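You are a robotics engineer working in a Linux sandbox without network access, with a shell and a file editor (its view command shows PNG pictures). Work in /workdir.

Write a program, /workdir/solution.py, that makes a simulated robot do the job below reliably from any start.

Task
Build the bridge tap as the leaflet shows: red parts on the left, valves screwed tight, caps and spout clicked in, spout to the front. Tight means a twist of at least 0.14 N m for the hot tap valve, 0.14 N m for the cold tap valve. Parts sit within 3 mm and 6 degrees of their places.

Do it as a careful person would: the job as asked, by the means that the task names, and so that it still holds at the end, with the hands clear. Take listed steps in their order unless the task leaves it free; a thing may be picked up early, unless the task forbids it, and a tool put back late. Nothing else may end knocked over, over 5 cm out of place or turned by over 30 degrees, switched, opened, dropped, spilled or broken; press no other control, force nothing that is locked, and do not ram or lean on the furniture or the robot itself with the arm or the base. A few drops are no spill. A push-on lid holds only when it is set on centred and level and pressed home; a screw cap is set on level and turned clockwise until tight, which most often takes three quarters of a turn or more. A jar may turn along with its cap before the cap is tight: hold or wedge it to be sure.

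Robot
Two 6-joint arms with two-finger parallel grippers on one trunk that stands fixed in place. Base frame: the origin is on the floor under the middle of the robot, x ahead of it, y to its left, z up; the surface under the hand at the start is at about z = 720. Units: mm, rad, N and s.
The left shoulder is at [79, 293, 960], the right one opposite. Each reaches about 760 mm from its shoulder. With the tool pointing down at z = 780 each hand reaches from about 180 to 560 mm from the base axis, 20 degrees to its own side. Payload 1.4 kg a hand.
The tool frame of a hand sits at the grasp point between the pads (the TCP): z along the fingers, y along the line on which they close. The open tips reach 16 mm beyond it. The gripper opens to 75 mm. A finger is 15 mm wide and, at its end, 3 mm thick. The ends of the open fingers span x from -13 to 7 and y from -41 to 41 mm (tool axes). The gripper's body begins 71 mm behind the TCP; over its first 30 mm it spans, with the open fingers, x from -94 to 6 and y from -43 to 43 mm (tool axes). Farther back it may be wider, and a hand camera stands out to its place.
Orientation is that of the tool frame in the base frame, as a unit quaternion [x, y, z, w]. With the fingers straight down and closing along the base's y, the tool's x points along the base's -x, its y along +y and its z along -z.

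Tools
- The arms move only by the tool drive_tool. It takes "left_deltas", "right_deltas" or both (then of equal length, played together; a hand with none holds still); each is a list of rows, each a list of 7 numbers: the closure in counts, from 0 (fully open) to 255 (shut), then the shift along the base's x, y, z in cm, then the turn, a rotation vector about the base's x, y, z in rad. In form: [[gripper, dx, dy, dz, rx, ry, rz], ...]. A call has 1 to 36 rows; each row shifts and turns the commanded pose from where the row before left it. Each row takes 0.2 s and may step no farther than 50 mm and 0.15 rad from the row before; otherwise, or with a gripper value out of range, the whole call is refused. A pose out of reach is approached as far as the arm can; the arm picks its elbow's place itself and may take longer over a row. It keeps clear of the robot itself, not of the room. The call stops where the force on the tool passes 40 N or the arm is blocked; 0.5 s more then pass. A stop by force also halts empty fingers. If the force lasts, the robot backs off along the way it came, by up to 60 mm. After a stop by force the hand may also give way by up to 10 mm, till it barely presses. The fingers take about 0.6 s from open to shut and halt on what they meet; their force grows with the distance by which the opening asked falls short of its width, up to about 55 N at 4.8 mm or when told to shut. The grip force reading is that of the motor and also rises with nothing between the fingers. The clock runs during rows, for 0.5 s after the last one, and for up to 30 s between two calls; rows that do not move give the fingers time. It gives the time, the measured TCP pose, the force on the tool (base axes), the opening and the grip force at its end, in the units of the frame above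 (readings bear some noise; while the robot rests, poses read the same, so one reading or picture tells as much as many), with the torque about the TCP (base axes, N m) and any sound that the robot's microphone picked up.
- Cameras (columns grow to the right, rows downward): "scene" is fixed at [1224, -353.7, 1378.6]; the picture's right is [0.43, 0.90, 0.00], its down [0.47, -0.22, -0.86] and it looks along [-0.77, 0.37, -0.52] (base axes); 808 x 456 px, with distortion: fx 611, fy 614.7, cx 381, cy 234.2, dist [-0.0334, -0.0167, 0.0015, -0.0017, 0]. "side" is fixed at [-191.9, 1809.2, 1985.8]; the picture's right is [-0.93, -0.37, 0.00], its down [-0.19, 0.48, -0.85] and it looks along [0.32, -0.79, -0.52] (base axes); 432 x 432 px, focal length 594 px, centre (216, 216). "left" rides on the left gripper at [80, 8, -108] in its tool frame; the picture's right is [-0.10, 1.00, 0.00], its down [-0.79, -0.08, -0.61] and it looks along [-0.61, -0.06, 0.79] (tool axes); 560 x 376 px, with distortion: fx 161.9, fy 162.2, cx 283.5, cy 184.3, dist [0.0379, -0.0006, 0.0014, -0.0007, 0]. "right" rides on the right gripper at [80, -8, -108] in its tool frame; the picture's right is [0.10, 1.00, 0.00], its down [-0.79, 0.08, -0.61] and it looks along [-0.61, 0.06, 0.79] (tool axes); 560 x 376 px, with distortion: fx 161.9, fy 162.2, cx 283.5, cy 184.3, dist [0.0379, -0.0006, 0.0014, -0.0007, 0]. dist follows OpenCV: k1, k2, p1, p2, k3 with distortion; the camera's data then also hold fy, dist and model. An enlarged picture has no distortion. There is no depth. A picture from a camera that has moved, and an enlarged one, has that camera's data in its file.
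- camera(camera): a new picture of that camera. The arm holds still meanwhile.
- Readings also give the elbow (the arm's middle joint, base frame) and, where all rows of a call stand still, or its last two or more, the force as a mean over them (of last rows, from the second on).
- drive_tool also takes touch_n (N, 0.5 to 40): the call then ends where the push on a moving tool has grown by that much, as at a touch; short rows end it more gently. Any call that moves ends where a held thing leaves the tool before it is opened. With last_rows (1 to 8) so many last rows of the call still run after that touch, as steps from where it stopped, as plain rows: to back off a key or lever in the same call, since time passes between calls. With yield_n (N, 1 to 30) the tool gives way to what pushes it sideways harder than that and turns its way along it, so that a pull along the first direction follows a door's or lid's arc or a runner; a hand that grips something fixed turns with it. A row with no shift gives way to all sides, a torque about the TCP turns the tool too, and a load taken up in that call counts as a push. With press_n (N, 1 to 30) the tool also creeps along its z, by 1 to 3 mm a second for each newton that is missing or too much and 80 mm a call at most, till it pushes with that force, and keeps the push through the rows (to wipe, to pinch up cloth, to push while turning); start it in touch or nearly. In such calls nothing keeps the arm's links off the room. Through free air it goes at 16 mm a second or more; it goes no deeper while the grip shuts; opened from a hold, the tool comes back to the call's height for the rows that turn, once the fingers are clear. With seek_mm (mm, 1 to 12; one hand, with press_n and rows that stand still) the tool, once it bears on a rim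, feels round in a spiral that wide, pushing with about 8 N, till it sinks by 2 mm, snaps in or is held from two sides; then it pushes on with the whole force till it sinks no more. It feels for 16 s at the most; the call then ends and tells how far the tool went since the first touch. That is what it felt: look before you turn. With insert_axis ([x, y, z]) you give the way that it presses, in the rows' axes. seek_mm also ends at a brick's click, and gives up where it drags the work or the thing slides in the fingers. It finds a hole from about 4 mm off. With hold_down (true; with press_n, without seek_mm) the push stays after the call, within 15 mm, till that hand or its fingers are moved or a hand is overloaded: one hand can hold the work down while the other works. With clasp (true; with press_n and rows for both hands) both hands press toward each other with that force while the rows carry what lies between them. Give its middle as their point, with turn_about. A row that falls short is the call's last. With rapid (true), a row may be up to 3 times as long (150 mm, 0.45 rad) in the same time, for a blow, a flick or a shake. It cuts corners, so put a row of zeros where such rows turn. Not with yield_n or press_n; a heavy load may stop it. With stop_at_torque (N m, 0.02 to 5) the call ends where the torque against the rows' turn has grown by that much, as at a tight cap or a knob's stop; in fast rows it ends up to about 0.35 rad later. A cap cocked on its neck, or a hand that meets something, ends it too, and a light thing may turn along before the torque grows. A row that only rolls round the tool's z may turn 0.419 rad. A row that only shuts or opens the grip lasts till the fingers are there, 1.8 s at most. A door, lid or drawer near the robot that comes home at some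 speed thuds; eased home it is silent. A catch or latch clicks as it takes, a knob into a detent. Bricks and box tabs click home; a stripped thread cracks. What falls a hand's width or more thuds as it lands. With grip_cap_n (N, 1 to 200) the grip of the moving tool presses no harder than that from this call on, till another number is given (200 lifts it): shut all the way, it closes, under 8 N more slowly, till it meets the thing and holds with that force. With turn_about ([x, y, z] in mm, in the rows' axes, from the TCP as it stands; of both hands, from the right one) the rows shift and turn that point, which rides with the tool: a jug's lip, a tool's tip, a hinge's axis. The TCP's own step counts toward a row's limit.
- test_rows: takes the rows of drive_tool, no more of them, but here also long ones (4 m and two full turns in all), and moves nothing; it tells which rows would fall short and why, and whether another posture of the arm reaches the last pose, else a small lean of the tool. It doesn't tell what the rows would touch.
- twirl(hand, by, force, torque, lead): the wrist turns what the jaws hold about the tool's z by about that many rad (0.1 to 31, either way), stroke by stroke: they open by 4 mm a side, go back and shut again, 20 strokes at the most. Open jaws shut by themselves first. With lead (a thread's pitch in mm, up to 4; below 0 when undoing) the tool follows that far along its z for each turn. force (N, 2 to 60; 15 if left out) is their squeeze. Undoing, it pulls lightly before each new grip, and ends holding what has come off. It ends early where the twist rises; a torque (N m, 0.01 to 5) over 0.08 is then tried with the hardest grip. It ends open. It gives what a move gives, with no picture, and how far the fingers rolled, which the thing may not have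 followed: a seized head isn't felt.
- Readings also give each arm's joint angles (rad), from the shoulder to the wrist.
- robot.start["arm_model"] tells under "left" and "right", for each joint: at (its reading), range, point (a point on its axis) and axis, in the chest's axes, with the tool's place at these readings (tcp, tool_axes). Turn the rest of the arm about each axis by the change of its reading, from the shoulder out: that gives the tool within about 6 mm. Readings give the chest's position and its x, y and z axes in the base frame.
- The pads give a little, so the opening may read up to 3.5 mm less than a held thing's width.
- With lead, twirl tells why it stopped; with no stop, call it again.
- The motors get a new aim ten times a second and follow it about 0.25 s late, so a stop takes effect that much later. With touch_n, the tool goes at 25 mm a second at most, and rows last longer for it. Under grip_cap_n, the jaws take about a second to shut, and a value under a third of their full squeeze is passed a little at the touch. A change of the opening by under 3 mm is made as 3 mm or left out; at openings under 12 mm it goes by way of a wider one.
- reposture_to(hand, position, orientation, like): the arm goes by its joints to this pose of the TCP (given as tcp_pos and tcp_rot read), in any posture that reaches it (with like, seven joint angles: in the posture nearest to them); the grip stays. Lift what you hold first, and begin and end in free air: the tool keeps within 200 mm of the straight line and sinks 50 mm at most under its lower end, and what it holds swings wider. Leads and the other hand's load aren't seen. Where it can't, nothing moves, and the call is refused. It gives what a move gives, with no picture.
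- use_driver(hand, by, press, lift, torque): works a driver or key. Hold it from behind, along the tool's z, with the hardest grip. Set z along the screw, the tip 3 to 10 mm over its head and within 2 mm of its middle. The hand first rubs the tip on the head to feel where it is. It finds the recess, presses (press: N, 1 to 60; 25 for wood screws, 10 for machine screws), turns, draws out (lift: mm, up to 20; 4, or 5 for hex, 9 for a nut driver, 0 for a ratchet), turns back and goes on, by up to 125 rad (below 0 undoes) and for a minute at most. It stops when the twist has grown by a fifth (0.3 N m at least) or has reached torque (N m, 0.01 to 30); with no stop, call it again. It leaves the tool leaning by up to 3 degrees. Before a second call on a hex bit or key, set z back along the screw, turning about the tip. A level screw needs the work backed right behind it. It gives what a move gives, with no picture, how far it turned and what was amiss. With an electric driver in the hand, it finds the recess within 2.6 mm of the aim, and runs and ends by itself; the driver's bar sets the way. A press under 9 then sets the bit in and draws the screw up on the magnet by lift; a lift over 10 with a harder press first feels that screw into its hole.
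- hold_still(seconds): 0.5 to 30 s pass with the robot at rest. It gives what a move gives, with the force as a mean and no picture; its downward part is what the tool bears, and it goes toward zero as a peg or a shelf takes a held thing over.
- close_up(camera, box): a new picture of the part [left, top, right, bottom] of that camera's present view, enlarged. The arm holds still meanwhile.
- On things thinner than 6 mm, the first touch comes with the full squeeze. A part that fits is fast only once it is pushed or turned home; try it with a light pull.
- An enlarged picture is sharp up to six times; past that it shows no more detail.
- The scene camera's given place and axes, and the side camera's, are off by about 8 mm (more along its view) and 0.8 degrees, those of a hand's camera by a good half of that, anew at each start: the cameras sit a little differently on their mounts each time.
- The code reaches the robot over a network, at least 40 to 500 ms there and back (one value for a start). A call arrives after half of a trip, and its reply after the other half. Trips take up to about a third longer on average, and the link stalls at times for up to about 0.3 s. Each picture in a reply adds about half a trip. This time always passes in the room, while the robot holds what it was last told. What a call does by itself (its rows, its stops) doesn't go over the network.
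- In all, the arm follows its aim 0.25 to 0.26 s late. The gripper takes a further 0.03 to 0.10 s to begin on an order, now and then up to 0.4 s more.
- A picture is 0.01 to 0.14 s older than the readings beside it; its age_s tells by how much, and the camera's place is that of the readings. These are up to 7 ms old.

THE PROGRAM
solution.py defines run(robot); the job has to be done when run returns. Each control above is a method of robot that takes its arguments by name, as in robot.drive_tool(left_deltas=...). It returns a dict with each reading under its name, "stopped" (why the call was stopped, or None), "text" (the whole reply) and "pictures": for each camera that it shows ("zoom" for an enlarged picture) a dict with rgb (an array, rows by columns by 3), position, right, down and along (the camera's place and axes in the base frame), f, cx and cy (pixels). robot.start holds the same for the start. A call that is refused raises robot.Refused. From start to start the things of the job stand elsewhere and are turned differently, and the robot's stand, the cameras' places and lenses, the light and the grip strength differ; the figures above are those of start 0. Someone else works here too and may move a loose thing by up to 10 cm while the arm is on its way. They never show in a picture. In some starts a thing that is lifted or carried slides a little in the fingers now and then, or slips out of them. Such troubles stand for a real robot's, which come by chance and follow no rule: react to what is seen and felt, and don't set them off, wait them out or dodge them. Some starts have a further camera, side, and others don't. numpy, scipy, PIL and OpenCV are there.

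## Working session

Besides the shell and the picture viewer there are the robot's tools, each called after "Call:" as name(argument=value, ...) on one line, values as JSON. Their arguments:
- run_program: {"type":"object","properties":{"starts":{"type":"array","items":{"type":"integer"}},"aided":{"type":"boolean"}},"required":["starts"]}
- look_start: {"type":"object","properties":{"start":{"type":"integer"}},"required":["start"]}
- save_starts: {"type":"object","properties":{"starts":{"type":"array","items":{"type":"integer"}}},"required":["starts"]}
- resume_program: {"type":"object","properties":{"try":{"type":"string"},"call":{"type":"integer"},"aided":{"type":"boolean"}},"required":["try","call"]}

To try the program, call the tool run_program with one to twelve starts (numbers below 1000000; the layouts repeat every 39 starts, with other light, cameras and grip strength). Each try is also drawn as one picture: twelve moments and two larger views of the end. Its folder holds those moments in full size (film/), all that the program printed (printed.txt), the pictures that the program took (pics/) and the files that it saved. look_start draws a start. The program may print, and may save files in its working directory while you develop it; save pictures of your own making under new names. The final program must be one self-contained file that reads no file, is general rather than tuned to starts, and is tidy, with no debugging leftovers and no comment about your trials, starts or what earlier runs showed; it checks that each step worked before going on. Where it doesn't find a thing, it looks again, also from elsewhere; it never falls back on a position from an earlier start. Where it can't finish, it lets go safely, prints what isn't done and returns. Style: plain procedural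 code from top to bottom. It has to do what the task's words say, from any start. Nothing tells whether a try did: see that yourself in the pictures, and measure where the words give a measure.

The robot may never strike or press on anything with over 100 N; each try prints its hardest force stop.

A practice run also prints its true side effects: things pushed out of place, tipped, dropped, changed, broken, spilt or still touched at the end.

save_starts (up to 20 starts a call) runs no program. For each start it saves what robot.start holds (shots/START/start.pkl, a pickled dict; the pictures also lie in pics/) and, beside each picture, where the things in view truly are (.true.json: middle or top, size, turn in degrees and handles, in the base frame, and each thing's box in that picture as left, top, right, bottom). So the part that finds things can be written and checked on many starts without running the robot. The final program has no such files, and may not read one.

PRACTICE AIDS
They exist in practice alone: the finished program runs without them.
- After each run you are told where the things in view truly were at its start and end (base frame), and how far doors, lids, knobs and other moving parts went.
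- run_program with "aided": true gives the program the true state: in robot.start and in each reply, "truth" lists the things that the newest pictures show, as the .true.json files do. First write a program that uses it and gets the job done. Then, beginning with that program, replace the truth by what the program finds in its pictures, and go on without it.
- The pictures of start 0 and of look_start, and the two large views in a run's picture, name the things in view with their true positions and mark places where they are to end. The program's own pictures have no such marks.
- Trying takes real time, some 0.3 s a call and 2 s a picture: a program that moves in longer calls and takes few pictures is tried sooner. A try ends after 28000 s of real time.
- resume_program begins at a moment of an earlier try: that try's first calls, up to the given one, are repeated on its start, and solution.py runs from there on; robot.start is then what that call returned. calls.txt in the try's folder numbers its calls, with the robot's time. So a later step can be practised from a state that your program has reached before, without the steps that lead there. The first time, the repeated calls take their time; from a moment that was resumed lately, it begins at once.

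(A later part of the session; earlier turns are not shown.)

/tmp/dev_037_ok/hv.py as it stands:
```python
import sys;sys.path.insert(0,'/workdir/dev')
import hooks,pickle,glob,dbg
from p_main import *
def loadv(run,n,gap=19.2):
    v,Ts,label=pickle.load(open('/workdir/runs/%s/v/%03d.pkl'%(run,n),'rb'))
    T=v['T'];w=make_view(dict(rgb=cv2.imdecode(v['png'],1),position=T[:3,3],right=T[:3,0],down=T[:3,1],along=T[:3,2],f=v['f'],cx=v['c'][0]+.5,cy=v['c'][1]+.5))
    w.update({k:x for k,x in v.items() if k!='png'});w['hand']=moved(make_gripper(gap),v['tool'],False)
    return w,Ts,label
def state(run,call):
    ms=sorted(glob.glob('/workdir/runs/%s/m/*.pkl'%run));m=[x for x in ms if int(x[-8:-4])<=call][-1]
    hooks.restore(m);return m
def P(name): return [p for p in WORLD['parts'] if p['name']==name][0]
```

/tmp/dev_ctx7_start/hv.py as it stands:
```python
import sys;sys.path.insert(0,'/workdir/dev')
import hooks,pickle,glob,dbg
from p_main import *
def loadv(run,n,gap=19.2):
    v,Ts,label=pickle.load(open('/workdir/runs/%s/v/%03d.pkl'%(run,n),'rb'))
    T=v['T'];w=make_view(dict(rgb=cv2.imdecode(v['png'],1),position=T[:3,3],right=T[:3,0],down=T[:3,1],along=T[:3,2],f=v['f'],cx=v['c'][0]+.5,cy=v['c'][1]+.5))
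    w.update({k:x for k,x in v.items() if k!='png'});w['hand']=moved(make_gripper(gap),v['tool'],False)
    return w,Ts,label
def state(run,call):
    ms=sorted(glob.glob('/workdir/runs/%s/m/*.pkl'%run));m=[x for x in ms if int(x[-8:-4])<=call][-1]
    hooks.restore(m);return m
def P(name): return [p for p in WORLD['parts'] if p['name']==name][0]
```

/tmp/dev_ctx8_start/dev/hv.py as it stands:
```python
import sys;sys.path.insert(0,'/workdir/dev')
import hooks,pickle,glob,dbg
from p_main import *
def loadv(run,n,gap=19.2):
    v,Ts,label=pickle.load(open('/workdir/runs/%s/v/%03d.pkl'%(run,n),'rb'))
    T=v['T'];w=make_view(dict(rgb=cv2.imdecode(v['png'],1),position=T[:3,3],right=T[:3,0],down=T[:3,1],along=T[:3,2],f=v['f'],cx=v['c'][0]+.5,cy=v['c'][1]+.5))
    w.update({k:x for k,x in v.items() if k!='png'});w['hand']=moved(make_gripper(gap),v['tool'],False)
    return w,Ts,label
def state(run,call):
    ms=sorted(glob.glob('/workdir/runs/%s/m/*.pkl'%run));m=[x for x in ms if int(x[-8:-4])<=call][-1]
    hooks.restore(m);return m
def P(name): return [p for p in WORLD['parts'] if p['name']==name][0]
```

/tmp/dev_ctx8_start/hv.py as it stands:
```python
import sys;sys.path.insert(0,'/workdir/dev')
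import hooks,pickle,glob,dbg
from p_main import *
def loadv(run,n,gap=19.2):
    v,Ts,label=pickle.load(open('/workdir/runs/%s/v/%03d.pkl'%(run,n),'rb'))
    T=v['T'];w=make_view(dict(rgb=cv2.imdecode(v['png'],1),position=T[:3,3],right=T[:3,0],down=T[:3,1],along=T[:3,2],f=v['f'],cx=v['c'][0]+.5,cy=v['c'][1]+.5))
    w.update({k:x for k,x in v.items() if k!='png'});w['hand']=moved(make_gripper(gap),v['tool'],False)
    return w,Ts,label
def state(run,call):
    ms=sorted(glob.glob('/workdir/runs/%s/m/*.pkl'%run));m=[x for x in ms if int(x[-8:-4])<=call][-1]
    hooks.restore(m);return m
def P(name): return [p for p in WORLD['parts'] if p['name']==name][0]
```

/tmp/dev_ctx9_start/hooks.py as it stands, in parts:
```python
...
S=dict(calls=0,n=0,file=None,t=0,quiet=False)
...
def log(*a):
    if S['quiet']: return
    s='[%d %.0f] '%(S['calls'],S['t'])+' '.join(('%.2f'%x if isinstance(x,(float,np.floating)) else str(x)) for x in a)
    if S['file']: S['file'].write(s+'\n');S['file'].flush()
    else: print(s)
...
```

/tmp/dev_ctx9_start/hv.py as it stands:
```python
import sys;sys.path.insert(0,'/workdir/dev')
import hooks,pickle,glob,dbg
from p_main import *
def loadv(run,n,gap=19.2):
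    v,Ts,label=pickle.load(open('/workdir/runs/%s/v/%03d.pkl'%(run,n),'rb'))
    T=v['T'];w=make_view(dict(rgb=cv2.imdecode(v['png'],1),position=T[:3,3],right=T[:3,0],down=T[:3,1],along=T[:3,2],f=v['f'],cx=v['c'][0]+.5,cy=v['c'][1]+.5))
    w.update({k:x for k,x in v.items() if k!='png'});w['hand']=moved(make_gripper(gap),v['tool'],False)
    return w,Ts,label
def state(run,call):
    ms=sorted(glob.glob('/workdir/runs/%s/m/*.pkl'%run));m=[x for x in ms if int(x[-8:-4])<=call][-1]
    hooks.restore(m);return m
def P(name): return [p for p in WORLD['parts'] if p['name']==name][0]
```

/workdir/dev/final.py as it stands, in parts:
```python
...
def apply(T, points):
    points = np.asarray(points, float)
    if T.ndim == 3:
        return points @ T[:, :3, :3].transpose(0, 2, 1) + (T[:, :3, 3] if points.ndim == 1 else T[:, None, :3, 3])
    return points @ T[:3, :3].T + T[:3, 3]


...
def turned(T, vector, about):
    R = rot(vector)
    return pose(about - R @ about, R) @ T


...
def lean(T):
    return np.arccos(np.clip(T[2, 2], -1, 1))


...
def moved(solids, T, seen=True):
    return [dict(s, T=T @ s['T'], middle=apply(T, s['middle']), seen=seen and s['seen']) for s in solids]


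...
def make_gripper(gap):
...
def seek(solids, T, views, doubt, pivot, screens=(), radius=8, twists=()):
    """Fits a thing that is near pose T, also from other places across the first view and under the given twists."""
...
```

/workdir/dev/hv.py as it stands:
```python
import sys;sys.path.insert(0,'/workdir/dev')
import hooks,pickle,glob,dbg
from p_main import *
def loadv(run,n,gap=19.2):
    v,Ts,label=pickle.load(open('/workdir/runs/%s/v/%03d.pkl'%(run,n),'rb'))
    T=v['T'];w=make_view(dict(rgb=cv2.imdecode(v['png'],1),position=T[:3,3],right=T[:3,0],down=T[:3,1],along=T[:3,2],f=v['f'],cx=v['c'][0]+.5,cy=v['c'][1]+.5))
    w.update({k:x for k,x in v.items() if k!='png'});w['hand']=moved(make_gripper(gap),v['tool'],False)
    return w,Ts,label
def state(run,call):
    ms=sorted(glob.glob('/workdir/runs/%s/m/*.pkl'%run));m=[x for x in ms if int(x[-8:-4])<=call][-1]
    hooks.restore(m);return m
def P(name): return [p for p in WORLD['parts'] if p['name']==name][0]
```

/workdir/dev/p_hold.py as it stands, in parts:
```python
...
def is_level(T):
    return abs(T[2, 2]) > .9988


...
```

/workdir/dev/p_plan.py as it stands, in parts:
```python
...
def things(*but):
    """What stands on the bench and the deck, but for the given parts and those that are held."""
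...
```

Call:
run_program(starts=[23,28,50,34,8,31,113,110,105,114,94,57], aided=true)

```text
start 23: the program ran to its end; ended at 1435 s after 679 calls; force stops 0; side effects: none; picture: runs/042_start23/film.png
truly, at the start (base frame, mm): deck flange middle [403.0, -9.0, 744.0], turned -121.0 degrees; deck flange middle [339.0, 274.0, 726.0], turned 161.0 degrees; bridge body middle [345.0, -113.0, 769.0], turned -168.0 degrees; valve shroud middle [511.0, -251.0, 750.0], turned -142.0 degrees; cross handle middle [323.0, -290.0, 728.0], turned -66.0 degrees; valve shroud middle [596.0, -287.0, 750.0], turned -10.0 degrees; cross handle middle [472.0, -351.0, 746.0], turned 30.0 degrees; spout bush middle [433.0, 177.0, 755.0], turned 127.0 degrees; hot tap valve middle [655.0, -235.0, 774.0], turned -90.0 degrees; hot index cap middle [420.0, -235.0, 744.0], turned -90.0 degrees; cold tap valve middle [655.0, -300.0, 774.0], turned -90.0 degrees; cold index cap middle [402.0, -290.0, 744.0], turned -179.0 degrees; swan neck spout middle [611.0, 237.0, 760.0], turned 111.0 degrees; oak tap deck middle [560.0, -40.0, 770.0], turned -90.0 degrees; tap kit board middle [540.0, -40.0, 740.0], turned -90.0 degrees
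truly, at the end (base frame, mm): deck flange middle [560.0, -130.0, 774.0], turned -122.0 degrees; deck flange middle [560.0, 50.0, 774.0], turned 159.0 degrees; bridge body middle [560.0, -40.0, 819.0], turned -90.0 degrees; valve shroud middle [560.0, 50.0, 862.0], turned -111.0 degrees; cross handle middle [559.0, -130.0, 882.0], turned -90.0 degrees; valve shroud middle [559.0, -130.0, 862.0], turned 4.0 degrees; cross handle middle [560.0, 50.0, 882.0], turned 90.0 degrees; spout bush middle [560.0, -40.0, 849.0], turned 110.0 degrees; hot tap valve middle [560.0, 50.0, 864.0], turned -60.0 degrees; hot index cap middle [560.0, 50.0, 897.0], turned -60.0 degrees; cold tap valve middle [559.0, -130.0, 864.0], turned -72.0 degrees; cold index cap middle [559.0, -130.0, 897.0], turned -165.0 degrees; swan neck spout middle [500.0, -39.0, 950.0], turned -91.0 degrees
The tap is built.

start 28: the program ran to its end; ended at 1478 s after 704 calls; force stops 0; side effects: none; picture: runs/042_start28/film.png
truly, at the start (base frame, mm): deck flange middle [472.0, 201.0, 744.0], turned 74.0 degrees; deck flange middle [360.0, 280.0, 737.0], turned -61.0 degrees; bridge body middle [346.0, 80.0, 769.0], turned -173.0 degrees; valve shroud middle [331.0, -150.0, 732.0], turned -130.0 degrees; cross handle middle [447.0, -146.0, 746.0], turned -19.0 degrees; valve shroud middle [526.0, -315.0, 750.0], turned 72.0 degrees; cross handle middle [425.0, -391.0, 746.0], turned -13.0 degrees; spout bush middle [345.0, -60.0, 737.0], turned -168.0 degrees; hot tap valve middle [655.0, -235.0, 774.0], turned -90.0 degrees; hot index cap middle [420.0, -235.0, 744.0], turned -90.0 degrees; cold tap valve middle [655.0, -300.0, 774.0], turned -90.0 degrees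; cold index cap middle [420.0, -295.0, 744.0], turned -90.0 degrees; swan neck spout middle [611.0, 237.0, 760.0], turned 111.0 degrees; oak tap deck middle [560.0, -40.0, 770.0], turned -90.0 degrees; tap kit board middle [540.0, -40.0, 740.0], turned -90.0 degrees
truly, at the end (base frame, mm): deck flange middle [560.0, 50.0, 774.0], turned 57.0 degrees; deck flange middle [560.0, -131.0, 774.0], turned -107.0 degrees; bridge body middle [561.0, -40.0, 819.0], turned -90.0 degrees; valve shroud middle [560.0, 50.0, 862.0], turned -102.0 degrees; cross handle middle [560.0, 50.0, 882.0], turned 0.0 degrees; valve shroud middle [560.0, -130.0, 862.0], turned 87.0 degrees; cross handle middle [560.0, -130.0, 882.0], turned 0.0 degrees; spout bush middle [560.0, -40.0, 850.0], turned 174.0 degrees; hot tap valve middle [561.0, 50.0, 864.0], turned -60.0 degrees; hot index cap middle [561.0, 50.0, 897.0], turned -76.0 degrees; cold tap valve middle [560.0, -130.0, 864.0], turned -70.0 degrees; cold index cap middle [560.0, -130.0, 897.0], turned -77.0 degrees; swan neck spout middle [501.0, -40.0, 950.0], turned -90.0 degrees
The tap is built.

start 50: the program ran to its end; ended at 1525 s after 750 calls; force stops 0; side effects: none; picture: runs/042_start50/film.png
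truly, at the start (base frame, mm): deck flange middle [458.0, 67.0, 744.0], turned 175.0 degrees; deck flange middle [402.0, 427.0, 744.0], turned -139.0 degrees; bridge body middle [318.0, 41.0, 769.0], turned 135.0 degrees; valve shroud middle [603.0, -140.0, 750.0], turned -26.0 degrees; cross handle middle [495.0, -95.0, 746.0], turned -90.0 degrees; valve shroud middle [325.0, -147.0, 732.0], turned -26.0 degrees; cross handle middle [456.0, -218.0, 746.0], turned 128.0 degrees; spout bush middle [410.0, 262.0, 755.0], turned -29.0 degrees; hot tap valve middle [655.0, -85.0, 774.0], turned -90.0 degrees; hot index cap middle [401.0, -91.0, 744.0], turned 85.0 degrees; cold tap valve middle [655.0, -150.0, 774.0], turned -90.0 degrees; cold index cap middle [420.0, -145.0, 744.0], turned -90.0 degrees; swan neck spout middle [611.0, 387.0, 760.0], turned 110.0 degrees; oak tap deck middle [560.0, 110.0, 770.0], turned -90.0 degrees; tap kit board middle [540.0, 110.0, 740.0], turned -90.0 degrees
truly, at the end (base frame, mm): deck flange middle [561.0, 20.0, 774.0], turned 176.0 degrees; deck flange middle [561.0, 200.0, 774.0], turned -170.0 degrees; bridge body middle [561.0, 110.0, 819.0], turned -90.0 degrees; valve shroud middle [561.0, 20.0, 862.0], turned -10.0 degrees; cross handle middle [560.0, 200.0, 882.0], turned -90.0 degrees; valve shroud middle [560.0, 200.0, 862.0], turned 22.0 degrees; cross handle middle [561.0, 20.0, 882.0], turned 180.0 degrees; spout bush middle [561.0, 110.0, 849.0], turned -47.0 degrees; hot tap valve middle [561.0, 200.0, 864.0], turned -74.0 degrees; hot index cap middle [561.0, 200.0, 897.0], turned 115.0 degrees; cold tap valve middle [561.0, 20.0, 864.0], turned -76.0 degrees; cold index cap middle [561.0, 20.0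, 897.0], turned -76.0 degrees; swan neck spout middle [502.0, 111.0, 950.0], turned -91.0 degrees
The tap is built.

start 34: the program ran to its end; ended at 1350 s after 672 calls; force stops 0; side effects: none; picture: runs/042_start34/film.png
truly, at the start (base frame, mm): deck flange middle [370.0, 234.0, 742.0], turned 135.0 degrees; deck flange middle [369.0, 349.0, 741.0], turned 173.0 degrees; bridge body middle [344.0, 44.0, 769.0], turned 42.0 degrees; valve shroud middle [341.0, -89.0, 732.0], turned 178.0 degrees; cross handle middle [331.0, -219.0, 728.0], turned -107.0 degrees; valve shroud middle [575.0, -255.0, 750.0], turned -90.0 degrees; cross handle middle [406.0, -326.0, 746.0], turned 61.0 degrees; spout bush middle [462.0, -90.0, 755.0], turned -30.0 degrees; hot tap valve middle [655.0, -185.0, 774.0], turned -90.0 degrees; hot index cap middle [420.0, -185.0, 744.0], turned -90.0 degrees; cold tap valve middle [655.0, -250.0, 774.0], turned -90.0 degrees; cold index cap middle [420.0, -245.0, 744.0], turned -90.0 degrees; swan neck spout middle [611.0, 287.0, 760.0], turned 111.0 degrees; oak tap deck middle [560.0, 10.0, 770.0], turned -90.0 degrees; tap kit board middle [540.0, 10.0, 740.0], turned -90.0 degrees
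truly, at the end (base frame, mm): deck flange middle [560.0, -81.0, 774.0], turned 37.0 degrees; deck flange middle [560.0, 100.0, 774.0], turned 39.0 degrees; bridge body middle [561.0, 10.0, 819.0], turned -90.0 degrees; valve shroud middle [561.0, 100.0, 862.0], turned -156.0 degrees; cross handle middle [561.0, 100.0, 882.0], turned -91.0 degrees; valve shroud middle [560.0, -80.0, 862.0], turned -59.0 degrees; cross handle middle [560.0, -80.0, 882.0], turned 90.0 degrees; spout bush middle [561.0, 10.0, 849.0], turned -16.0 degrees; hot tap valve middle [561.0, 100.0, 864.0], turned -60.0 degrees; hot index cap middle [561.0, 100.0, 897.0], turned -47.0 degrees; cold tap valve middle [560.0, -80.0, 864.0], turned -73.0 degrees; cold index cap middle [560.0, -80.0, 897.0], turned -75.0 degrees; swan neck spout middle [502.0, 10.0, 950.0], turned -90.0 degrees
The tap is built.

start 8: the program ran to its end; ended at 1420 s after 683 calls; force stops 0; side effects: none; picture: runs/042_start8/film.png
truly, at the start (base frame, mm): deck flange middle [432.0, 131.0, 744.0], turned 59.0 degrees; deck flange middle [431.0, 342.0, 744.0], turned -146.0 degrees; bridge body middle [373.0, -60.0, 769.0], turned -1.0 degrees; valve shroud middle [355.0, -1.0, 732.0], turned 129.0 degrees; cross handle middle [368.0, -129.0, 743.0], turned 95.0 degrees; valve shroud middle [318.0, -208.0, 732.0], turned 159.0 degrees; cross handle middle [439.0, -362.0, 746.0], turned 162.0 degrees; spout bush middle [321.0, 129.0, 737.0], turned -170.0 degrees; hot tap valve middle [655.0, -185.0, 774.0], turned -90.0 degrees; hot index cap middle [433.0, -197.0, 744.0], turned -68.0 degrees; cold tap valve middle [655.0, -250.0, 774.0], turned -90.0 degrees; cold index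 cap middle [422.0, -261.0, 744.0], turned 93.0 degrees; swan neck spout middle [611.0, 287.0, 760.0], turned 111.0 degrees; oak tap deck middle [560.0, 10.0, 770.0], turned -90.0 degrees; tap kit board middle [540.0, 10.0, 740.0], turned -90.0 degrees
truly, at the end (base frame, mm): deck flange middle [421.0, 61.0, 744.0], turned 73.0 degrees; deck flange middle [560.0, 101.0, 774.0], turned -176.0 degrees; bridge body middle [373.0, -61.0, 769.0], turned 0.0 degrees; valve shroud middle [355.0, -1.0, 732.0], turned 129.0 degrees; cross handle middle [366.0, -129.0, 741.0], turned 96.0 degrees; valve shroud middle [318.0, -208.0, 732.0], turned 159.0 degrees; cross handle middle [439.0, -362.0, 746.0], turned 162.0 degrees; spout bush middle [321.0, 129.0, 737.0], turned -170.0 degrees; hot tap valve middle [655.0, -185.0, 774.0], turned -90.0 degrees; hot index cap middle [433.0, -197.0, 744.0], turned -68.0 degrees; cold tap valve middle [655.0, -250.0, 774.0], turned -90.0 degrees; cold index cap middle [422.0, -261.0, 744.0], turned 93.0 degrees; swan neck spout middle [611.0, 287.0, 760.0], turned 111.0 degrees
Not done: the cold flange is not seated, the body is not seated, the hot valve is not seated, the cold valve is not seated, the hot shroud is not seated, the cold shroud is not seated, the hot handle is not seated, the cold handle is not seated, the hot cap is not seated, the cold cap is not seated, the bush is not seated, the spout is not seated.

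start 31: the program ran to its end; ended at 1492 s after 660 calls; force stops 0; side effects: none; picture: runs/042_start31/film.png
truly, at the start (base frame, mm): deck flange middle [335.0, 187.0, 726.0], turned -127.0 degrees; deck flange middle [354.0, 296.0, 736.0], turned -164.0 degrees; bridge body middle [293.0, 46.0, 738.0], turned -116.0 degrees; valve shroud middle [492.0, -221.0, 750.0], turned 31.0 degrees; cross handle middle [341.0, -189.0, 728.0], turned -119.0 degrees; valve shroud middle [540.0, -306.0, 750.0], turned 149.0 degrees; cross handle middle [483.0, -393.0, 746.0], turned 159.0 degrees; spout bush middle [461.0, 58.0, 755.0], turned -87.0 degrees; hot tap valve middle [655.0, -235.0, 774.0], turned -90.0 degrees; hot index cap middle [437.0, -232.0, 744.0], turned 95.0 degrees; cold tap valve middle [655.0, -300.0, 774.0], turned -90.0 degrees; cold index cap middle [446.0, -305.0, 744.0], turned -2.0 degrees; swan neck spout middle [611.0, 237.0, 760.0], turned 111.0 degrees; oak tap deck middle [560.0, -40.0, 770.0], turned -90.0 degrees; tap kit board middle [540.0, -40.0, 740.0], turned -90.0 degrees
truly, at the end (base frame, mm): deck flange middle [559.0, -130.0, 774.0], turned -157.0 degrees; deck flange middle [561.0, 50.0, 774.0], turned -120.0 degrees; bridge body middle [560.0, -40.0, 819.0], turned -90.0 degrees; valve shroud middle [561.0, 50.0, 862.0], turned 45.0 degrees; cross handle middle [560.0, 50.0, 882.0], turned -90.0 degrees; valve shroud middle [559.0, -130.0, 862.0], turned 164.0 degrees; cross handle middle [559.0, -130.0, 882.0], turned 179.0 degrees; spout bush middle [560.0, -40.0, 849.0], turned -103.0 degrees; hot tap valve middle [560.0, 50.0, 864.0], turned -61.0 degrees; hot index cap middle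 [560.0, 50.0, 897.0], turned 109.0 degrees; cold tap valve middle [559.0, -130.0, 864.0], turned -77.0 degrees; cold index cap middle [559.0, -130.0, 897.0], turned 12.0 degrees; swan neck spout middle [501.0, -40.0, 950.0], turned -90.0 degrees
The tap is built.

start 113: the program ran to its end; ended at 1528 s after 673 calls; force stops 0; side effects: none; picture: runs/042_start113/film.png
truly, at the start (base frame, mm): deck flange middle [378.0, 210.0, 726.0], turned -129.0 degrees; deck flange middle [496.0, 314.0, 744.0], turned 149.0 degrees; bridge body middle [417.0, 24.0, 769.0], turned -150.0 degrees; valve shroud middle [398.0, -130.0, 732.0], turned -93.0 degrees; cross handle middle [630.0, -309.0, 746.0], turned -126.0 degrees; valve shroud middle [399.0, -228.0, 732.0], turned 57.0 degrees; cross handle middle [495.0, -400.0, 746.0], turned -75.0 degrees; spout bush middle [446.0, 134.0, 755.0], turned 179.0 degrees; hot tap valve middle [705.0, -235.0, 774.0], turned -90.0 degrees; hot index cap middle [470.0, -235.0, 744.0], turned -90.0 degrees; cold tap valve middle [705.0, -300.0, 774.0], turned -90.0 degrees; cold index cap middle [487.0, -313.0, 744.0], turned 56.0 degrees; swan neck spout middle [661.0, 237.0, 760.0], turned 111.0 degrees; oak tap deck middle [610.0, -40.0, 770.0], turned -90.0 degrees; tap kit board middle [590.0, -40.0, 740.0], turned -90.0 degrees
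truly, at the end (base frame, mm): deck flange middle [610.0, -130.0, 774.0], turned -173.0 degrees; deck flange middle [611.0, 50.0, 774.0], turned 120.0 degrees; bridge body middle [611.0, -40.0, 819.0], turned -90.0 degrees; valve shroud middle [610.0, 50.0, 862.0], turned -93.0 degrees; cross handle middle [611.0, -130.0, 882.0], turned -90.0 degrees; valve shroud middle [611.0, -130.0, 862.0], turned 30.0 degrees; cross handle middle [610.0, 50.0, 882.0], turned 1.0 degrees; spout bush middle [611.0, -40.0, 850.0], turned 147.0 degrees; hot tap valve middle [611.0, 50.0, 864.0], turned -60.0 degrees; hot index cap middle [611.0, 50.0, 897.0], turned -75.0 degrees; cold tap valve middle [611.0, -130.0, 864.0], turned -73.0 degrees; cold index cap middle [611.0, -130.0, 897.0], turned 71.0 degrees; swan neck spout middle [552.0, -40.0, 950.0], turned -90.0 degrees
The tap is built.

start 110: the program ran to its end; ended at 1633 s after 767 calls; force stops 0; side effects: none; picture: runs/042_start110/film.png
truly, at the start (base frame, mm): deck flange middle [487.0, 18.0, 744.0], turned 74.0 degrees; deck flange middle [499.0, 452.0, 744.0], turned -146.0 degrees; bridge body middle [306.0, 149.0, 738.0], turned -69.0 degrees; valve shroud middle [531.0, -192.0, 750.0], turned -171.0 degrees; cross handle middle [387.0, -5.0, 728.0], turned -168.0 degrees; valve shroud middle [631.0, -127.0, 750.0], turned -113.0 degrees; cross handle middle [521.0, -275.0, 746.0], turned 71.0 degrees; spout bush middle [507.0, 113.0, 755.0], turned -121.0 degrees; hot tap valve middle [705.0, -135.0, 774.0], turned -90.0 degrees; hot index cap middle [475.0, -154.0, 744.0], turned 167.0 degrees; cold tap valve middle [705.0, -200.0, 774.0], turned -90.0 degrees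; cold index cap middle [470.0, -195.0, 744.0], turned -90.0 degrees; swan neck spout middle [661.0, 337.0, 760.0], turned 111.0 degrees; oak tap deck middle [610.0, 60.0, 770.0], turned -90.0 degrees; tap kit board middle [590.0, 60.0, 740.0], turned -90.0 degrees
truly, at the end (base frame, mm): deck flange middle [610.0, -30.0, 774.0], turned 73.0 degrees; deck flange middle [612.0, 150.0, 774.0], turned -178.0 degrees; bridge body middle [611.0, 60.0, 819.0], turned -90.0 degrees; valve shroud middle [611.0, 150.0, 862.0], turned -142.0 degrees; cross handle middle [611.0, 150.0, 882.0], turned 179.0 degrees; valve shroud middle [610.0, -30.0, 862.0], turned -113.0 degrees; cross handle middle [611.0, -30.0, 882.0], turned 89.0 degrees; spout bush middle [611.0, 60.0, 850.0], turned -106.0 degrees; hot tap valve middle [612.0, 150.0, 864.0], turned -83.0 degrees; hot index cap middle [612.0, 150.0, 897.0], turned -167.0 degrees; cold tap valve middle [611.0, -30.0, 864.0], turned -74.0 degrees; cold index cap middle [611.0, -30.0, 897.0], turned -76.0 degrees; swan neck spout middle [552.0, 60.0, 950.0], turned -90.0 degrees
The tap is built.

start 105: the program ran to its end; ended at 1625 s after 704 calls; force stops 0; side effects: none; picture: runs/042_start105/film.png
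truly, at the start (base frame, mm): deck flange middle [438.0, -152.0, 744.0], turned -11.0 degrees; deck flange middle [334.0, 244.0, 726.0], turned 92.0 degrees; bridge body middle [285.0, -124.0, 738.0], turned 77.0 degrees; valve shroud middle [479.0, -325.0, 750.0], turned -7.0 degrees; cross handle middle [352.0, -350.0, 734.0], turned -171.0 degrees; valve shroud middle [541.0, -361.0, 750.0], turned 6.0 degrees; cross handle middle [437.0, -469.0, 746.0], turned -147.0 degrees; spout bush middle [461.0, 0.0, 755.0], turned 111.0 degrees; hot tap valve middle [655.0, -285.0, 774.0], turned -90.0 degrees; hot index cap middle [420.0, -285.0, 744.0], turned -90.0 degrees; cold tap valve middle [655.0, -350.0, 774.0], turned -90.0 degrees; cold index cap middle [420.0, -345.0, 744.0], turned -90.0 degrees; swan neck spout middle [611.0, 187.0, 760.0], turned 111.0 degrees; oak tap deck middle [560.0, -90.0, 770.0], turned -90.0 degrees; tap kit board middle [540.0, -90.0, 740.0], turned -90.0 degrees
truly, at the end (base frame, mm): deck flange middle [560.0, 0.0, 774.0], turned -11.0 degrees; deck flange middle [559.0, -180.0, 774.0], turned 21.0 degrees; bridge body middle [560.0, -90.0, 819.0], turned -90.0 degrees; valve shroud middle [559.0, 0.0, 862.0], turned 21.0 degrees; cross handle middle [559.0, -180.0, 882.0], turned -90.0 degrees; valve shroud middle [559.0, -180.0, 862.0], turned 28.0 degrees; cross handle middle [560.0, 0.0, 882.0], turned -90.0 degrees; spout bush middle [559.0, -90.0, 849.0], turned 107.0 degrees; hot tap valve middle [560.0, 0.0, 864.0], turned -71.0 degrees; hot index cap middle [560.0, 0.0, 897.0], turned -58.0 degrees; cold tap valve middle [559.0, -180.0, 864.0], turned -67.0 degrees; cold index cap middle [559.0, -180.0,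 897.0], turned -73.0 degrees; swan neck spout middle [500.0, -90.0, 950.0], turned -90.0 degrees
The tap is built.

start 114: the program ran to its end; ended at 1688 s after 734 calls; force stops 0; side effects: none; picture: runs/042_start114/film.png
truly, at the start (base frame, mm): deck flange middle [327.0, 292.0, 726.0], turned 46.0 degrees; deck flange middle [421.0, 355.0, 744.0], turned -177.0 degrees; bridge body middle [295.0, 84.0, 738.0], turned -87.0 degrees; valve shroud middle [575.0, -185.0, 750.0], turned -90.0 degrees; cross handle middle [342.0, -231.0, 728.0], turned -85.0 degrees; valve shroud middle [515.0, -214.0, 750.0], turned -128.0 degrees; cross handle middle [458.0, -336.0, 746.0], turned 176.0 degrees; spout bush middle [405.0, 281.0, 755.0], turned 23.0 degrees; hot tap valve middle [655.0, -185.0, 774.0], turned -90.0 degrees; hot index cap middle [420.0, -185.0, 744.0], turned -90.0 degrees; cold tap valve middle [655.0, -250.0, 774.0], turned -90.0 degrees; cold index cap middle [420.0, -245.0, 744.0], turned -90.0 degrees; swan neck spout middle [611.0, 287.0, 760.0], turned 111.0 degrees; oak tap deck middle [560.0, 10.0, 770.0], turned -90.0 degrees; tap kit board middle [540.0, 10.0, 740.0], turned -90.0 degrees
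truly, at the end (base frame, mm): deck flange middle [560.0, -80.0, 774.0], turned 62.0 degrees; deck flange middle [560.0, 99.0, 774.0], turned 154.0 degrees; bridge body middle [560.0, 10.0, 819.0], turned -91.0 degrees; valve shroud middle [559.0, -80.0, 862.0], turned -71.0 degrees; cross handle middle [561.0, 100.0, 882.0], turned -90.0 degrees; valve shroud middle [561.0, 100.0, 862.0], turned -113.0 degrees; cross handle middle [559.0, -80.0, 882.0], turned -90.0 degrees; spout bush middle [560.0, 10.0, 850.0], turned -8.0 degrees; hot tap valve middle [561.0, 100.0, 864.0], turned -60.0 degrees; hot index cap middle [561.0, 100.0, 897.0], turned -59.0 degrees; cold tap valve middle [559.0, -80.0, 864.0], turned -59.0 degrees; cold index cap middle [559.0, -80.0, 897.0], turned -75.0 degrees; swan neck spout middle [501.0, 10.0, 950.0], turned -90.0 degrees
The tap is built.

start 94: the program ran to its end; ended at 1508 s after 716 calls; force stops 0; side effects: none; picture: runs/042_start94/film.png
truly, at the start (base frame, mm): deck flange middle [337.0, 86.0, 726.0], turned 87.0 degrees; deck flange middle [439.0, 240.0, 744.0], turned 141.0 degrees; bridge body middle [428.0, -90.0, 777.0], turned -90.0 degrees; valve shroud middle [511.0, -318.0, 750.0], turned 92.0 degrees; cross handle middle [357.0, -182.0, 735.0], turned 7.0 degrees; valve shroud middle [313.0, -371.0, 732.0], turned -136.0 degrees; cross handle middle [498.0, -460.0, 746.0], turned -126.0 degrees; spout bush middle [327.0, 6.0, 737.0], turned 74.0 degrees; hot tap valve middle [655.0, -285.0, 774.0], turned -90.0 degrees; hot index cap middle [402.0, -274.0, 744.0], turned 168.0 degrees; cold tap valve middle [655.0, -350.0, 774.0], turned -90.0 degrees; cold index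 cap middle [420.0, -345.0, 744.0], turned -90.0 degrees; swan neck spout middle [611.0, 187.0, 760.0], turned 110.0 degrees; oak tap deck middle [560.0, -90.0, 770.0], turned -90.0 degrees; tap kit board middle [540.0, -90.0, 740.0], turned -90.0 degrees
truly, at the end (base frame, mm): deck flange middle [560.0, -180.0, 774.0], turned 58.0 degrees; deck flange middle [560.0, 0.0, 774.0], turned 112.0 degrees; bridge body middle [560.0, -91.0, 819.0], turned -90.0 degrees; valve shroud middle [560.0, -1.0, 862.0], turned 124.0 degrees; cross handle middle [560.0, -181.0, 882.0], turned 0.0 degrees; valve shroud middle [560.0, -181.0, 862.0], turned -15.0 degrees; cross handle middle [561.0, -1.0, 882.0], turned -89.0 degrees; spout bush middle [561.0, -90.0, 849.0], turned 62.0 degrees; hot tap valve middle [561.0, -1.0, 864.0], turned -57.0 degrees; hot index cap middle [561.0, -1.0, 897.0], turned -155.0 degrees; cold tap valve middle [560.0, -181.0, 864.0], turned -74.0 degrees; cold index cap middle [560.0, -181.0, 897.0], turned -75.0 degrees; swan neck spout middle [501.0, -90.0, 950.0], turned -91.0 degrees
The tap is built.

start 57: the program ran to its end; ended at 1934 s after 922 calls; force stops 0; side effects: none; picture: runs/042_start57/film.png
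truly, at the start (base frame, mm): deck flange middle [422.0, 184.0, 726.0], turned -54.0 degrees; deck flange middle [516.0, 338.0, 744.0], turned 19.0 degrees; bridge body middle [446.0, -8.0, 769.0], turned -113.0 degrees; valve shroud middle [513.0, -165.0, 750.0], turned -167.0 degrees; cross handle middle [453.0, -251.0, 735.0], turned 23.0 degrees; valve shroud middle [572.0, -306.0, 750.0], turned -17.0 degrees; cross handle middle [510.0, -389.0, 746.0], turned 110.0 degrees; spout bush middle [496.0, 186.0, 755.0], turned -122.0 degrees; hot tap valve middle [755.0, -235.0, 774.0], turned -90.0 degrees; hot index cap middle [520.0, -235.0, 744.0], turned -90.0 degrees; cold tap valve middle [755.0, -300.0, 774.0], turned -90.0 degrees; cold index cap middle [520.0, -295.0, 744.0], turned -90.0 degrees; swan neck spout middle [711.0, 237.0, 760.0], turned 110.0 degrees; tap kit board middle [640.0, -40.0, 740.0], turned -90.0 degrees; oak tap deck middle [660.0, -40.0, 770.0], turned -90.0 degrees
truly, at the end (base frame, mm): deck flange middle [661.0, -131.0, 774.0], turned -93.0 degrees; deck flange middle [661.0, 50.0, 774.0], turned -23.0 degrees; bridge body middle [661.0, -40.0, 819.0], turned -90.0 degrees; valve shroud middle [661.0, 50.0, 862.0], turned -136.0 degrees; cross handle middle [661.0, 50.0, 882.0], turned 90.0 degrees; valve shroud middle [661.0, -130.0, 862.0], turned 2.0 degrees; cross handle middle [661.0, -130.0, 882.0], turned -180.0 degrees; spout bush middle [661.0, -40.0, 850.0], turned -151.0 degrees; hot tap valve middle [661.0, 50.0, 864.0], turned -57.0 degrees; hot index cap middle [661.0, 50.0, 897.0], turned -44.0 degrees; cold tap valve middle [661.0, -130.0, 864.0], turned -76.0 degrees; cold index cap middle [661.0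, -130.0, 897.0], turned -73.0 degrees; swan neck spout middle [602.0, -40.0, 950.0], turned -91.0 degrees
The tap is built.
```

```bash
cd /workdir; grep -v "steer\|paint\|#.* spot\|overlook\|calibrated \[\|miss\|deck 0\|line up" runs/042_start8/log.txt | awk '/MARK calibrated/{f=1} f' | cut -c1-175 | head -130
```

```text
[57 192] MARK calibrated cpu 84
[57 192] travel right [ 254.12 -155.2   969.13] rows 13 spare 4.00
[59 217] #61 scan [ 314. -105.]
[59 217] #62 find body 79 [373. -56. 732.]
[61 217] #63 ends 10.0
[61 217] #64 ends 10.0
[67 217] travel right [ 464.12 -155.2   969.13] rows 11 spare 4.00
[69 230] #72 scan [ 554. -105.]
[70 230] travel right [ 254.12 -355.2   969.13] rows 14 spare 0.10
[72 236] #75 scan [ 314. -355.]
[79 236] travel right [ 464.12 -305.2   969.13] rows 15 spare 1.97
[81 250] #83 scan [ 554. -355.]
[82 250] travel right [ 270.   -470.    989.13] rows 13 spare 4.00
[83 257] travel left [254.12  84.8  969.13] rows 25 spare 4.00
[85 263] #87 scan [314. 135.]
[89 263] travel left [464.12 184.8  969.13] rows 10 spare 4.00
[91 272] #92 scan [554. 135.]
[95 272] travel left [254.12 434.8  969.13] rows 19 spare 2.00
[97 282] #97 scan [314. 385.]
[98 282] travel left [464.12 384.8  969.13] rows 11 spare 2.00
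[100 287] #99 scan [554. 385.]
[100 287] #100 find spout 92 [665. 398. 757.]
[100 287] SURVEY hot flange85:423,134,742,T180 cold flange192:422,345,745,T0 body79:369,-56,770,T5 hot valve113:652,-179,772,T0 cold valve82:654,-244,772,T0 hot shroud143:344,
[100 287] MARK hot flange cpu 111
[100 287] PLAN hot flange -0.26 left  None 0 [0, 9] -0.11 -0.16 0 0
[100 287] travel left [419.07 345.38 809.4 ] rows 12 spare 4.00
[102 292] #101 hot flange 0.85 [-0.84 -0.7   0.7 ]
[104 294] #102 hot flange 0.77 [-0.85 -0.43 -0.03]
[108 302] gripped hot flange 52.80 54
[109 305] travel left [550.15 106.48 840.74] rows 25 spare 2.00
[111 311] #103 seat 0.65 [-0.6 -0.6  0.1] held 0.73 [ 3.9 -0.1 20.9] at [ 0.8 -1.  50.9]
[113 314] #104 seat 0.62 [-0.6  0.1  0.5] held 0.73 [ 3.9 -0.1 20.8] at [ 2.9 -1.3 40.8]
[113 314] MARK lined hot flange cpu 112
[115 316] #105 seat 0.56 [-0.7  0.2 -0.6] held 0.72 [ 4.   0.  20.4] at [-0.  -0.2 30.1]
[118 321] #106 seat 0.46 [-0.1  0.1 -0.3] held 0.69 [ 4.4  0.  20.2] at [-0.1 -0.4  2.1]
[118 321] press 3.23 3 0.00
[120 324] #107 seat 0.44 [ 0.2 -0.   1. ] held 0.74 [ 4.3  0.  20.1] at [ 0.1 -0.5 -0.6]
[121 325] TRUTH deck flange [559. 100. 774.   0.] y-176
[124 329] #108 seated 0.49 0.79 off [-1.1  0.1  0.6] h -0.1 yaw -30.3
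[124 329] MARK cold flange cpu 113
[124 329] PLAN cold flange -10.66 left meeting None 13 [1, 12] -inf -0.37 0 0
[124 329] travel left [423.59 134.25 806.01] rows 7 spare 2.22
[126 333] #109 cold flange 0.63 [ 0.2  -0.31  0.68]
[128 335] #110 cold flange 0.64 [-0.61  0.31 -0.26]
[131 342] gripped cold flange 53.00 54
[132 344] travel left [ 380.    -50.   1049.13] rows 28 spare 4.00
[134 351] #111 hold 0.51 [-1.4  0.1  8. ]
[134 351] travel right [ 376.86 -114.14 1088.2 ] rows 15 spare 4.00
[136 356] #112 cold flange 0.39 [-0.56 -3.3   0.14]
[138 358] #113 cold flange 0.39 [-0.8   0.78  0.14]
[140 363] gripped cold flange 51.20 54
[143 368] travel left [270.   470.   989.13] rows 22 spare 4.00
[145 374] #114 hold 0.31 [ 7.1  0.4 21.2]
[145 374] travel right [548.97 -76.91 838.79] rows 14 spare 2.00
[147 380] #115 seat 0.57 [-1.3  0.2  0.2] held 0.45 [ 6.8 -0.1 21.3] at [ 3.3  0.4 49.4]
[149 383] #116 seat 0.58 [ 0.1  0.1 -0.2] held 0.44 [ 6.7 -0.2 21.6] at [ 0.4  1.  40. ]
[149 383] MARK lined cold flange cpu 115
[151 385] #117 seat 0.58 [-0.2  0.1 -0.3] held 0.44 [ 6.7  0.2 21.3] at [-0.7  0.8 34.8]
[151 385] press 3 3 1
[153 391] #118 seat 0.56 [0.  0.7 0.9] held 0.44 [ 6.6  0.1 21.5] at [ 0.2  1.  34.9]
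[153 391] press 3 5 2
[155 396] #119 seat 0.57 [ 0.3 -0.2 -0.2] held 0.44 [ 6.9 -0.1 21.1] at [ 0.3  1.  35.2]
[157 399] #120 seat 0.61 [-1.4  1.2  1.6] held 0.44 [ 6.6  0.1 21.5] at [-1.3  0.1 38.3]
[159 401] #121 seat 0.59 [ 0.5 -0.3 -0.1] held 0.44 [ 6.7 -0.1 21.4] at [ 0.6  0.3 39.7]
[159 401] MARK lined cold flange cpu 116
[161 403] #122 seat 0.56 [-0.1 -0.7 -2.5] held 0.45 [ 6.7  0.2 21. ] at [-1.7 -0.1 35.4]
[161 403] press 3 3 1
[163 409] #123 seat 0.58 [-0.1  0.4  0.6] held 0.44 [ 6.6  0.1 21.2] at [-0.3  0.4 35.7]
[163 409] press 3 5 2
[165 415] #124 seat 0.55 [0.1 0.3 0.1] held 0.45 [ 7.  -0.  20.7] at [-0.1  0.4 35.9]
[167 417] #125 seat 0.60 [-0.4  0.8  1.5] held 0.44 [ 6.7  0.1 21.1] at [-1.3 -0.2 37.4]
[169 419] #126 seat 0.56 [ 0.1 -0.2 -0.1] held 0.45 [ 6.6 -0.1 21.4] at [ 3.8  1.1 40.7]
[169 419] MARK lined cold flange cpu 117
[171 421] #127 seat 0.51 [-0.6 -0.5 -1.3] held 0.45 [ 6.8 -0.  20.8] at [ 1.9  0.5 32.8]
[171 421] press 3 3 1
[173 427] #128 seat 0.49 [ 0.1  0.9 -0.3] held 0.44 [ 6.8  0.2 20.8] at [ 2.2  1.1 24.7]
[176 432] #129 seat 0.37 [-6.2 -1.3  0.2] held 0.39 [ 7.3  0.  19.3] at [6.8 1.4 2.8]
[176 432] press 5.08 3 1.20
[178 438] #130 seat 0.39 [ 0.2 -0.7  0.9] held 0.39 [ 7.6  0.  18.5] at [7.4 1.4 2.4]
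[178 438] press 4.77 5 1.20
[180 444] #131 seat 0.38 [ 0.2 -0.7 -0.3] held 0.39 [ 7.8  0.  18.6] at [8.  1.3 2.1]
[180 444] press 4.46 8 0.00
[182 447] #132 seat 0.38 [-0.2  1.2  0.2] held 0.38 [ 7.8  0.  18.7] at [8.3 1.3 2.1]
[182 447] press 4.47 12 0.00
[184 451] #133 seat 0.45 [-0.5 -1.2  0.2] held 0.35 [ 7.8 -0.  18.6] at [9.4 1.7 1.1]
[184 451] press 3.75 18 0.00
[186 454] #134 seat 0.46 [-0.3  1.6 -0.1] held 0.36 [ 7.9 -0.  18.2] at [8.8 1.7 1.5]
[187 456] TRUTH deck flange [561. -80. 774. 180.] y60
[190 461] #135 seated 0.51 0.62 off [-0.3  0.2 -0.5] h 4.9 yaw 118.8
[190 461] travel right [ 555.1  -105.2   899.13] rows 4 spare 1.11
[192 464] #136 seated 0.67 0.62 off [ 3.5 -1.8 -2.6] h 5.4 yaw 0.0
[192 464] MARK cold flange cpu 118
[192 464] PLAN cold flange -0.27 right  None 0 [1, 9] -0.11 -0.16 0 0
[192 464] travel right [552.14 -76.95 844.18] rows 12 spare 4.00
[194 468] #137 cold flange 0.68 [ 1.54  0.54 -0.77]
[196 471] #138 cold flange 0.68 [-0.06 -0.01 -0.26]
[201 480] gripped cold flange 53.00 54
[202 483] travel right [552.14 -76.95 840.74] rows 3 spare 1.95
[204 485] #139 seat 0.62 [1.1 0.4 0.3] held 0.56 [ 3.8 -0.1 19.3] at [-1.6 -1.9 46.9]
[208 490] #140 seat 0.58 [-0.9  0.3  0.6] held 0.56 [ 3.7 -0.1 19.3] at [ 1.9 -0.6 36.8]
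[210 492] #141 seat 0.61 [ 0.   0.4 -0. ] held 0.57 [ 3.7 -0.1 19.3] at [ 0.2  0.7 39.5]
[210 492] MARK lined cold flange cpu 119
[212 494] #142 seat 0.54 [-0.7 -0.  -1.2] held 0.60 [ 3.7 -0.1 19.3] at [-0.3  0.2 29.3]
[215 499] #143 seat 0.53 [-0.4  0.1  0.1] held 0.59 [ 4.2 -0.2 18.7] at [0.9 0.6 3.7]
[215 499] press 5.45 3 1.20
[217 505] #144 seat 0.54 [ 0.8 -0.1  1.1] held 0.62 [ 4.2 -0.1 18.7] at [1.  0.7 3.6]
[217 505] press 5.42 5 1.20
[219 511] #145 seat 0.53 [-0.1  0.4 -0.1] held 0.61 [ 4.2 -0.1 18.6] at [1.  0.6 3.6]
[219 511] press 5.44 8 1.20
[221 517] #146 seat 0.54 [ 0.3 -0.5  0. ] held 0.62 [ 4.2 -0.1 18.6] at [1.  0.6 3.6]
[221 517] press 5.43 12 1.20
[222 523] TRUTH cross handle [ 368. -129.  742.   39.] y95
[223 523] #147 seat 0.54 [ 0.2 -0.3  0.1] held 0.61 [ 4.2 -0.1 18.6] at [1.  0.6 3.6]
[223 523] press 5.43 18 1.20
[225 530] #148 seat 0.54 [ 0.1 -0.1  0.1] held 0.61 [ 4.2 -0.1 18.5] at [1.  0.6 3.7]
[229 536] #149 seated 0.53 0.68 off [-0.6  1.  -0.2] h 5.2 yaw -1.7
[229 536] travel right [ 555.1  -105.2   899.13] rows 13 spare 1.85
[231 540] #150 seated 0.66 0.62 off [ 2.6 -0.6 -2.9] h 5.6 yaw -0.3
[231 540] MARK cold flange cpu 121
[231 540] PLAN cold flange -0.27 right  None 0 [1, 9] -0.11 -0.16 0 0
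[231 540] travel right [552.13 -76.94 844.34] rows 12 spare 4.00
[233 545] #151 cold flange 0.70 [ 1.54  0.9  -0.78]
[235 547] #152 cold flange 0.70 [-0.59  0.35 -0.21]
[240 556] gripped cold flange 53.00 54
[241 560] travel right [552.14 -76.95 840.74] rows 4 spare 1.94
[243 562] #153 seat 0.61 [0.6 1.4 0.5] held 0.57 [ 3.  -0.1 19.1] at [-1.  -1.1 48.7]
[249 570] #154 seat 0.64 [ 0.   0.  -0.3] held 0.57 [ 3.1 -0.1 19.1] at [ 1.9  1.6 42.3]
[249 570] MARK lined cold flange cpu 121
[251 573] #155 seat 0.54 [-0.  -0.9 -0.7] held 0.60 [ 3.1 -0.1 19. ] at [-0.3  0.5 28.8]
[254 578] #156 seat 0.47 [-0.1 -0.5 -0.1] held 0.60 [ 3.5 -0.1 18.4] at [0.8 0.6 3.9]
```

```bash
cd /workdir; cat > /tmp/a6.py <<'E'
from hv import *
import re,glob,sys,multiprocessing as mp
hooks.S['quiet']=True
def one(run):
    out=[]
    L=open('/workdir/runs/%s/log.txt'%run).read().split('\n')
    for l in L:
        m=re.match(r'\[(\d+) \d+\] #(\d+) ((?:hot |cold )?(flange|cap|bush|shroud|handle)) (\S+) \[',l)
        if not m: continue
        try: state(run,int(m.group(1)))
        except Exception as e: return out
        v,Ts,label=loadv(run,int(m.group(2)),0)
        part=P(m.group(3));kind=part['kind'];T=Ts[0]
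        v['hand']=moved(make_gripper(min(75,kind['widths'][0]+17)),v['tool'],False)
        scr=v['hand']+things(part)
        tilt=.008 if is_level(T) else .08
        a=fit(kind['solids'],T,[v],[5,5,4,tilt,tilt,.1],kind['middle'],scr,4)[1]
        F=T@turned(np.eye(4),np.pi*X,kind['middle'])
        T2,b=seek(kind['solids'],F,[v],[5,5,4,tilt,tilt,.1],kind['middle'],scr,8)
        out.append((m.group(4),run,int(m.group(2)),round(float(np.degrees(lean(T)))),float(m.group(5)),round(a,2),round(b,2),round(float(np.linalg.norm(apply(T2,kind['middle'])-apply(T,kind['middle']))),1)))
    return out
runs=[r.split('/')[-1] for r in sorted(glob.glob('/workdir/runs/04[12]_start*')+glob.glob('/workdir/runs/037_start*'))]
with mp.Pool(4) as p: R=[x for o in p.map(one,runs) for x in o]
pickle.dump(R,open('/tmp/flip.pkl','wb'))
for sort in('flange','cap','bush','shroud','handle'):
    r=[x for x in R if x[0]==sort];d=np.array([x[5]-x[6] for x in r])
    print(sort,len(r),np.percentile(d,[0,2,5,25,50,75]).round(2))
    for x in r:
        if x[5]-x[6]<.03 and sort!='handle': print('   ',x)
E
nproc; time ./py /tmp/a6.py
```

```text
2
flange 195 [-0.23 -0.15 -0.03  0.07  0.12  0.17]
    ('flange', '037_start21', 60, 0, 0.73, 0.75, 0.73, 4.0)
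    ('flange', '037_start37', 66, 1, 0.69, 0.73, 0.72, 3.9)
    ('flange', '037_start37', 67, 0, 0.6, 0.61, 0.6, 4.2)
    ('flange', '037_start5', 69, 0, 0.04, 0.04, 0.04, 2.9)
    ('flange', '041_start26', 71, 0, 0.07, 0.07, 0.06, 4.4)
    ('flange', '041_start31', 66, 22, 0.64, 0.58, 0.62, 4.4)
    ('flange', '041_start31', 75, 0, 0.07, 0.07, 0.08, 4.0)
    ('flange', '041_start37', 100, 1, 0.69, 0.73, 0.72, 3.9)
    ('flange', '042_start110', 71, 1, 0.73, 0.73, 0.71, 4.0)
    ('flange', '042_start113', 64, 0, 0.66, 0.66, 0.64, 4.1)
    ('flange', '042_start57', 70, 1, 0.63, 0.61, 0.72, 5.6)
    ('flange', '042_start8', 109, 179, 0.63, 0.64, 0.87, 4.2)
    ('flange', '042_start8', 110, 179, 0.64, 0.64, 0.87, 4.1)
    ('flange', '042_start8', 112, 83, 0.39, 0.37, 0.54, 4.2)
    ('flange', '042_start8', 113, 83, 0.39, 0.36, 0.57, 4.1)
    ('flange', '042_start8', 137, 0, 0.68, 0.68, 0.7, 4.1)
    ('flange', '042_start8', 138, 1, 0.68, 0.69, 0.71, 4.1)
    ('flange', '042_start8', 151, 0, 0.7, 0.7, 0.72, 4.2)
    ('flange', '042_start8', 152, 1, 0.7, 0.7, 0.73, 4.1)
    ('flange', '042_start8', 164, 0, 0.7, 0.7, 0.73, 4.1)
    ('flange', '042_start8', 165, 1, 0.67, 0.67, 0.71, 4.2)
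    ('flange', '042_start8', 179, 0, 0.7, 0.71, 0.72, 4.1)
    ('flange', '042_start8', 180, 1, 0.7, 0.7, 0.72, 4.1)
    ('flange', '042_start8', 193, 0, 0.69, 0.69, 0.72, 4.1)
    ('flange', '042_start8', 194, 1, 0.7, 0.7, 0.7, 4.1)
    ('flange', '042_start8', 208, 0, 0.7, 0.71, 0.71, 4.1)
    ('flange', '042_start8', 209, 1, 0.7, 0.7, 0.71, 4.1)
    ('flange', '042_start8', 221, 0, 0.69, 0.7, 0.71, 4.2)
    ('flange', '042_start8', 222, 1, 0.7, 0.7, 0.71, 4.1)
    ('flange', '042_start8', 234, 0, 0.7, 0.7, 0.71, 4.2)
    ('flange', '042_start8', 235, 0, 0.7, 0.7, 0.71, 4.1)
    ('flange', '042_start8', 247, 0, 0.67, 0.68, 0.71, 4.2)
    ('flange', '042_start8', 248, 1, 0.72, 0.72, 0.72, 4.1)
    ('flange', '042_start8', 260, 0, 0.71, 0.72, 0.74, 4.1)
    ('flange', '042_start8', 261, 1, 0.71, 0.71, 0.74, 4.1)
    ('flange', '042_start8', 273, 0, 0.68, 0.68, 0.69, 4.2)
    ('flange', '042_start8', 274, 1, 0.7, 0.7, 0.72, 4.2)
    ('flange', '042_start8', 294, 1, 0.63, 0.64, 0.79, 4.3)
cap 149 [-0.01  0.09  0.11  0.13  0.16  0.2 ]
    ('cap', '037_start18', 221, 0, 0.09, 0.05, 0.06, 1.9)
bush 70 [0.15 0.18 0.28 0.47 0.52 0.57]
shroud 161 [0.07 0.11 0.24 0.5  0.56 0.6 ]
handle 168 [-0.07 -0.    0.02  0.09  0.11  0.13]
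real	0m37.628s
user	1m9.016s
sys	0m1.000s
```

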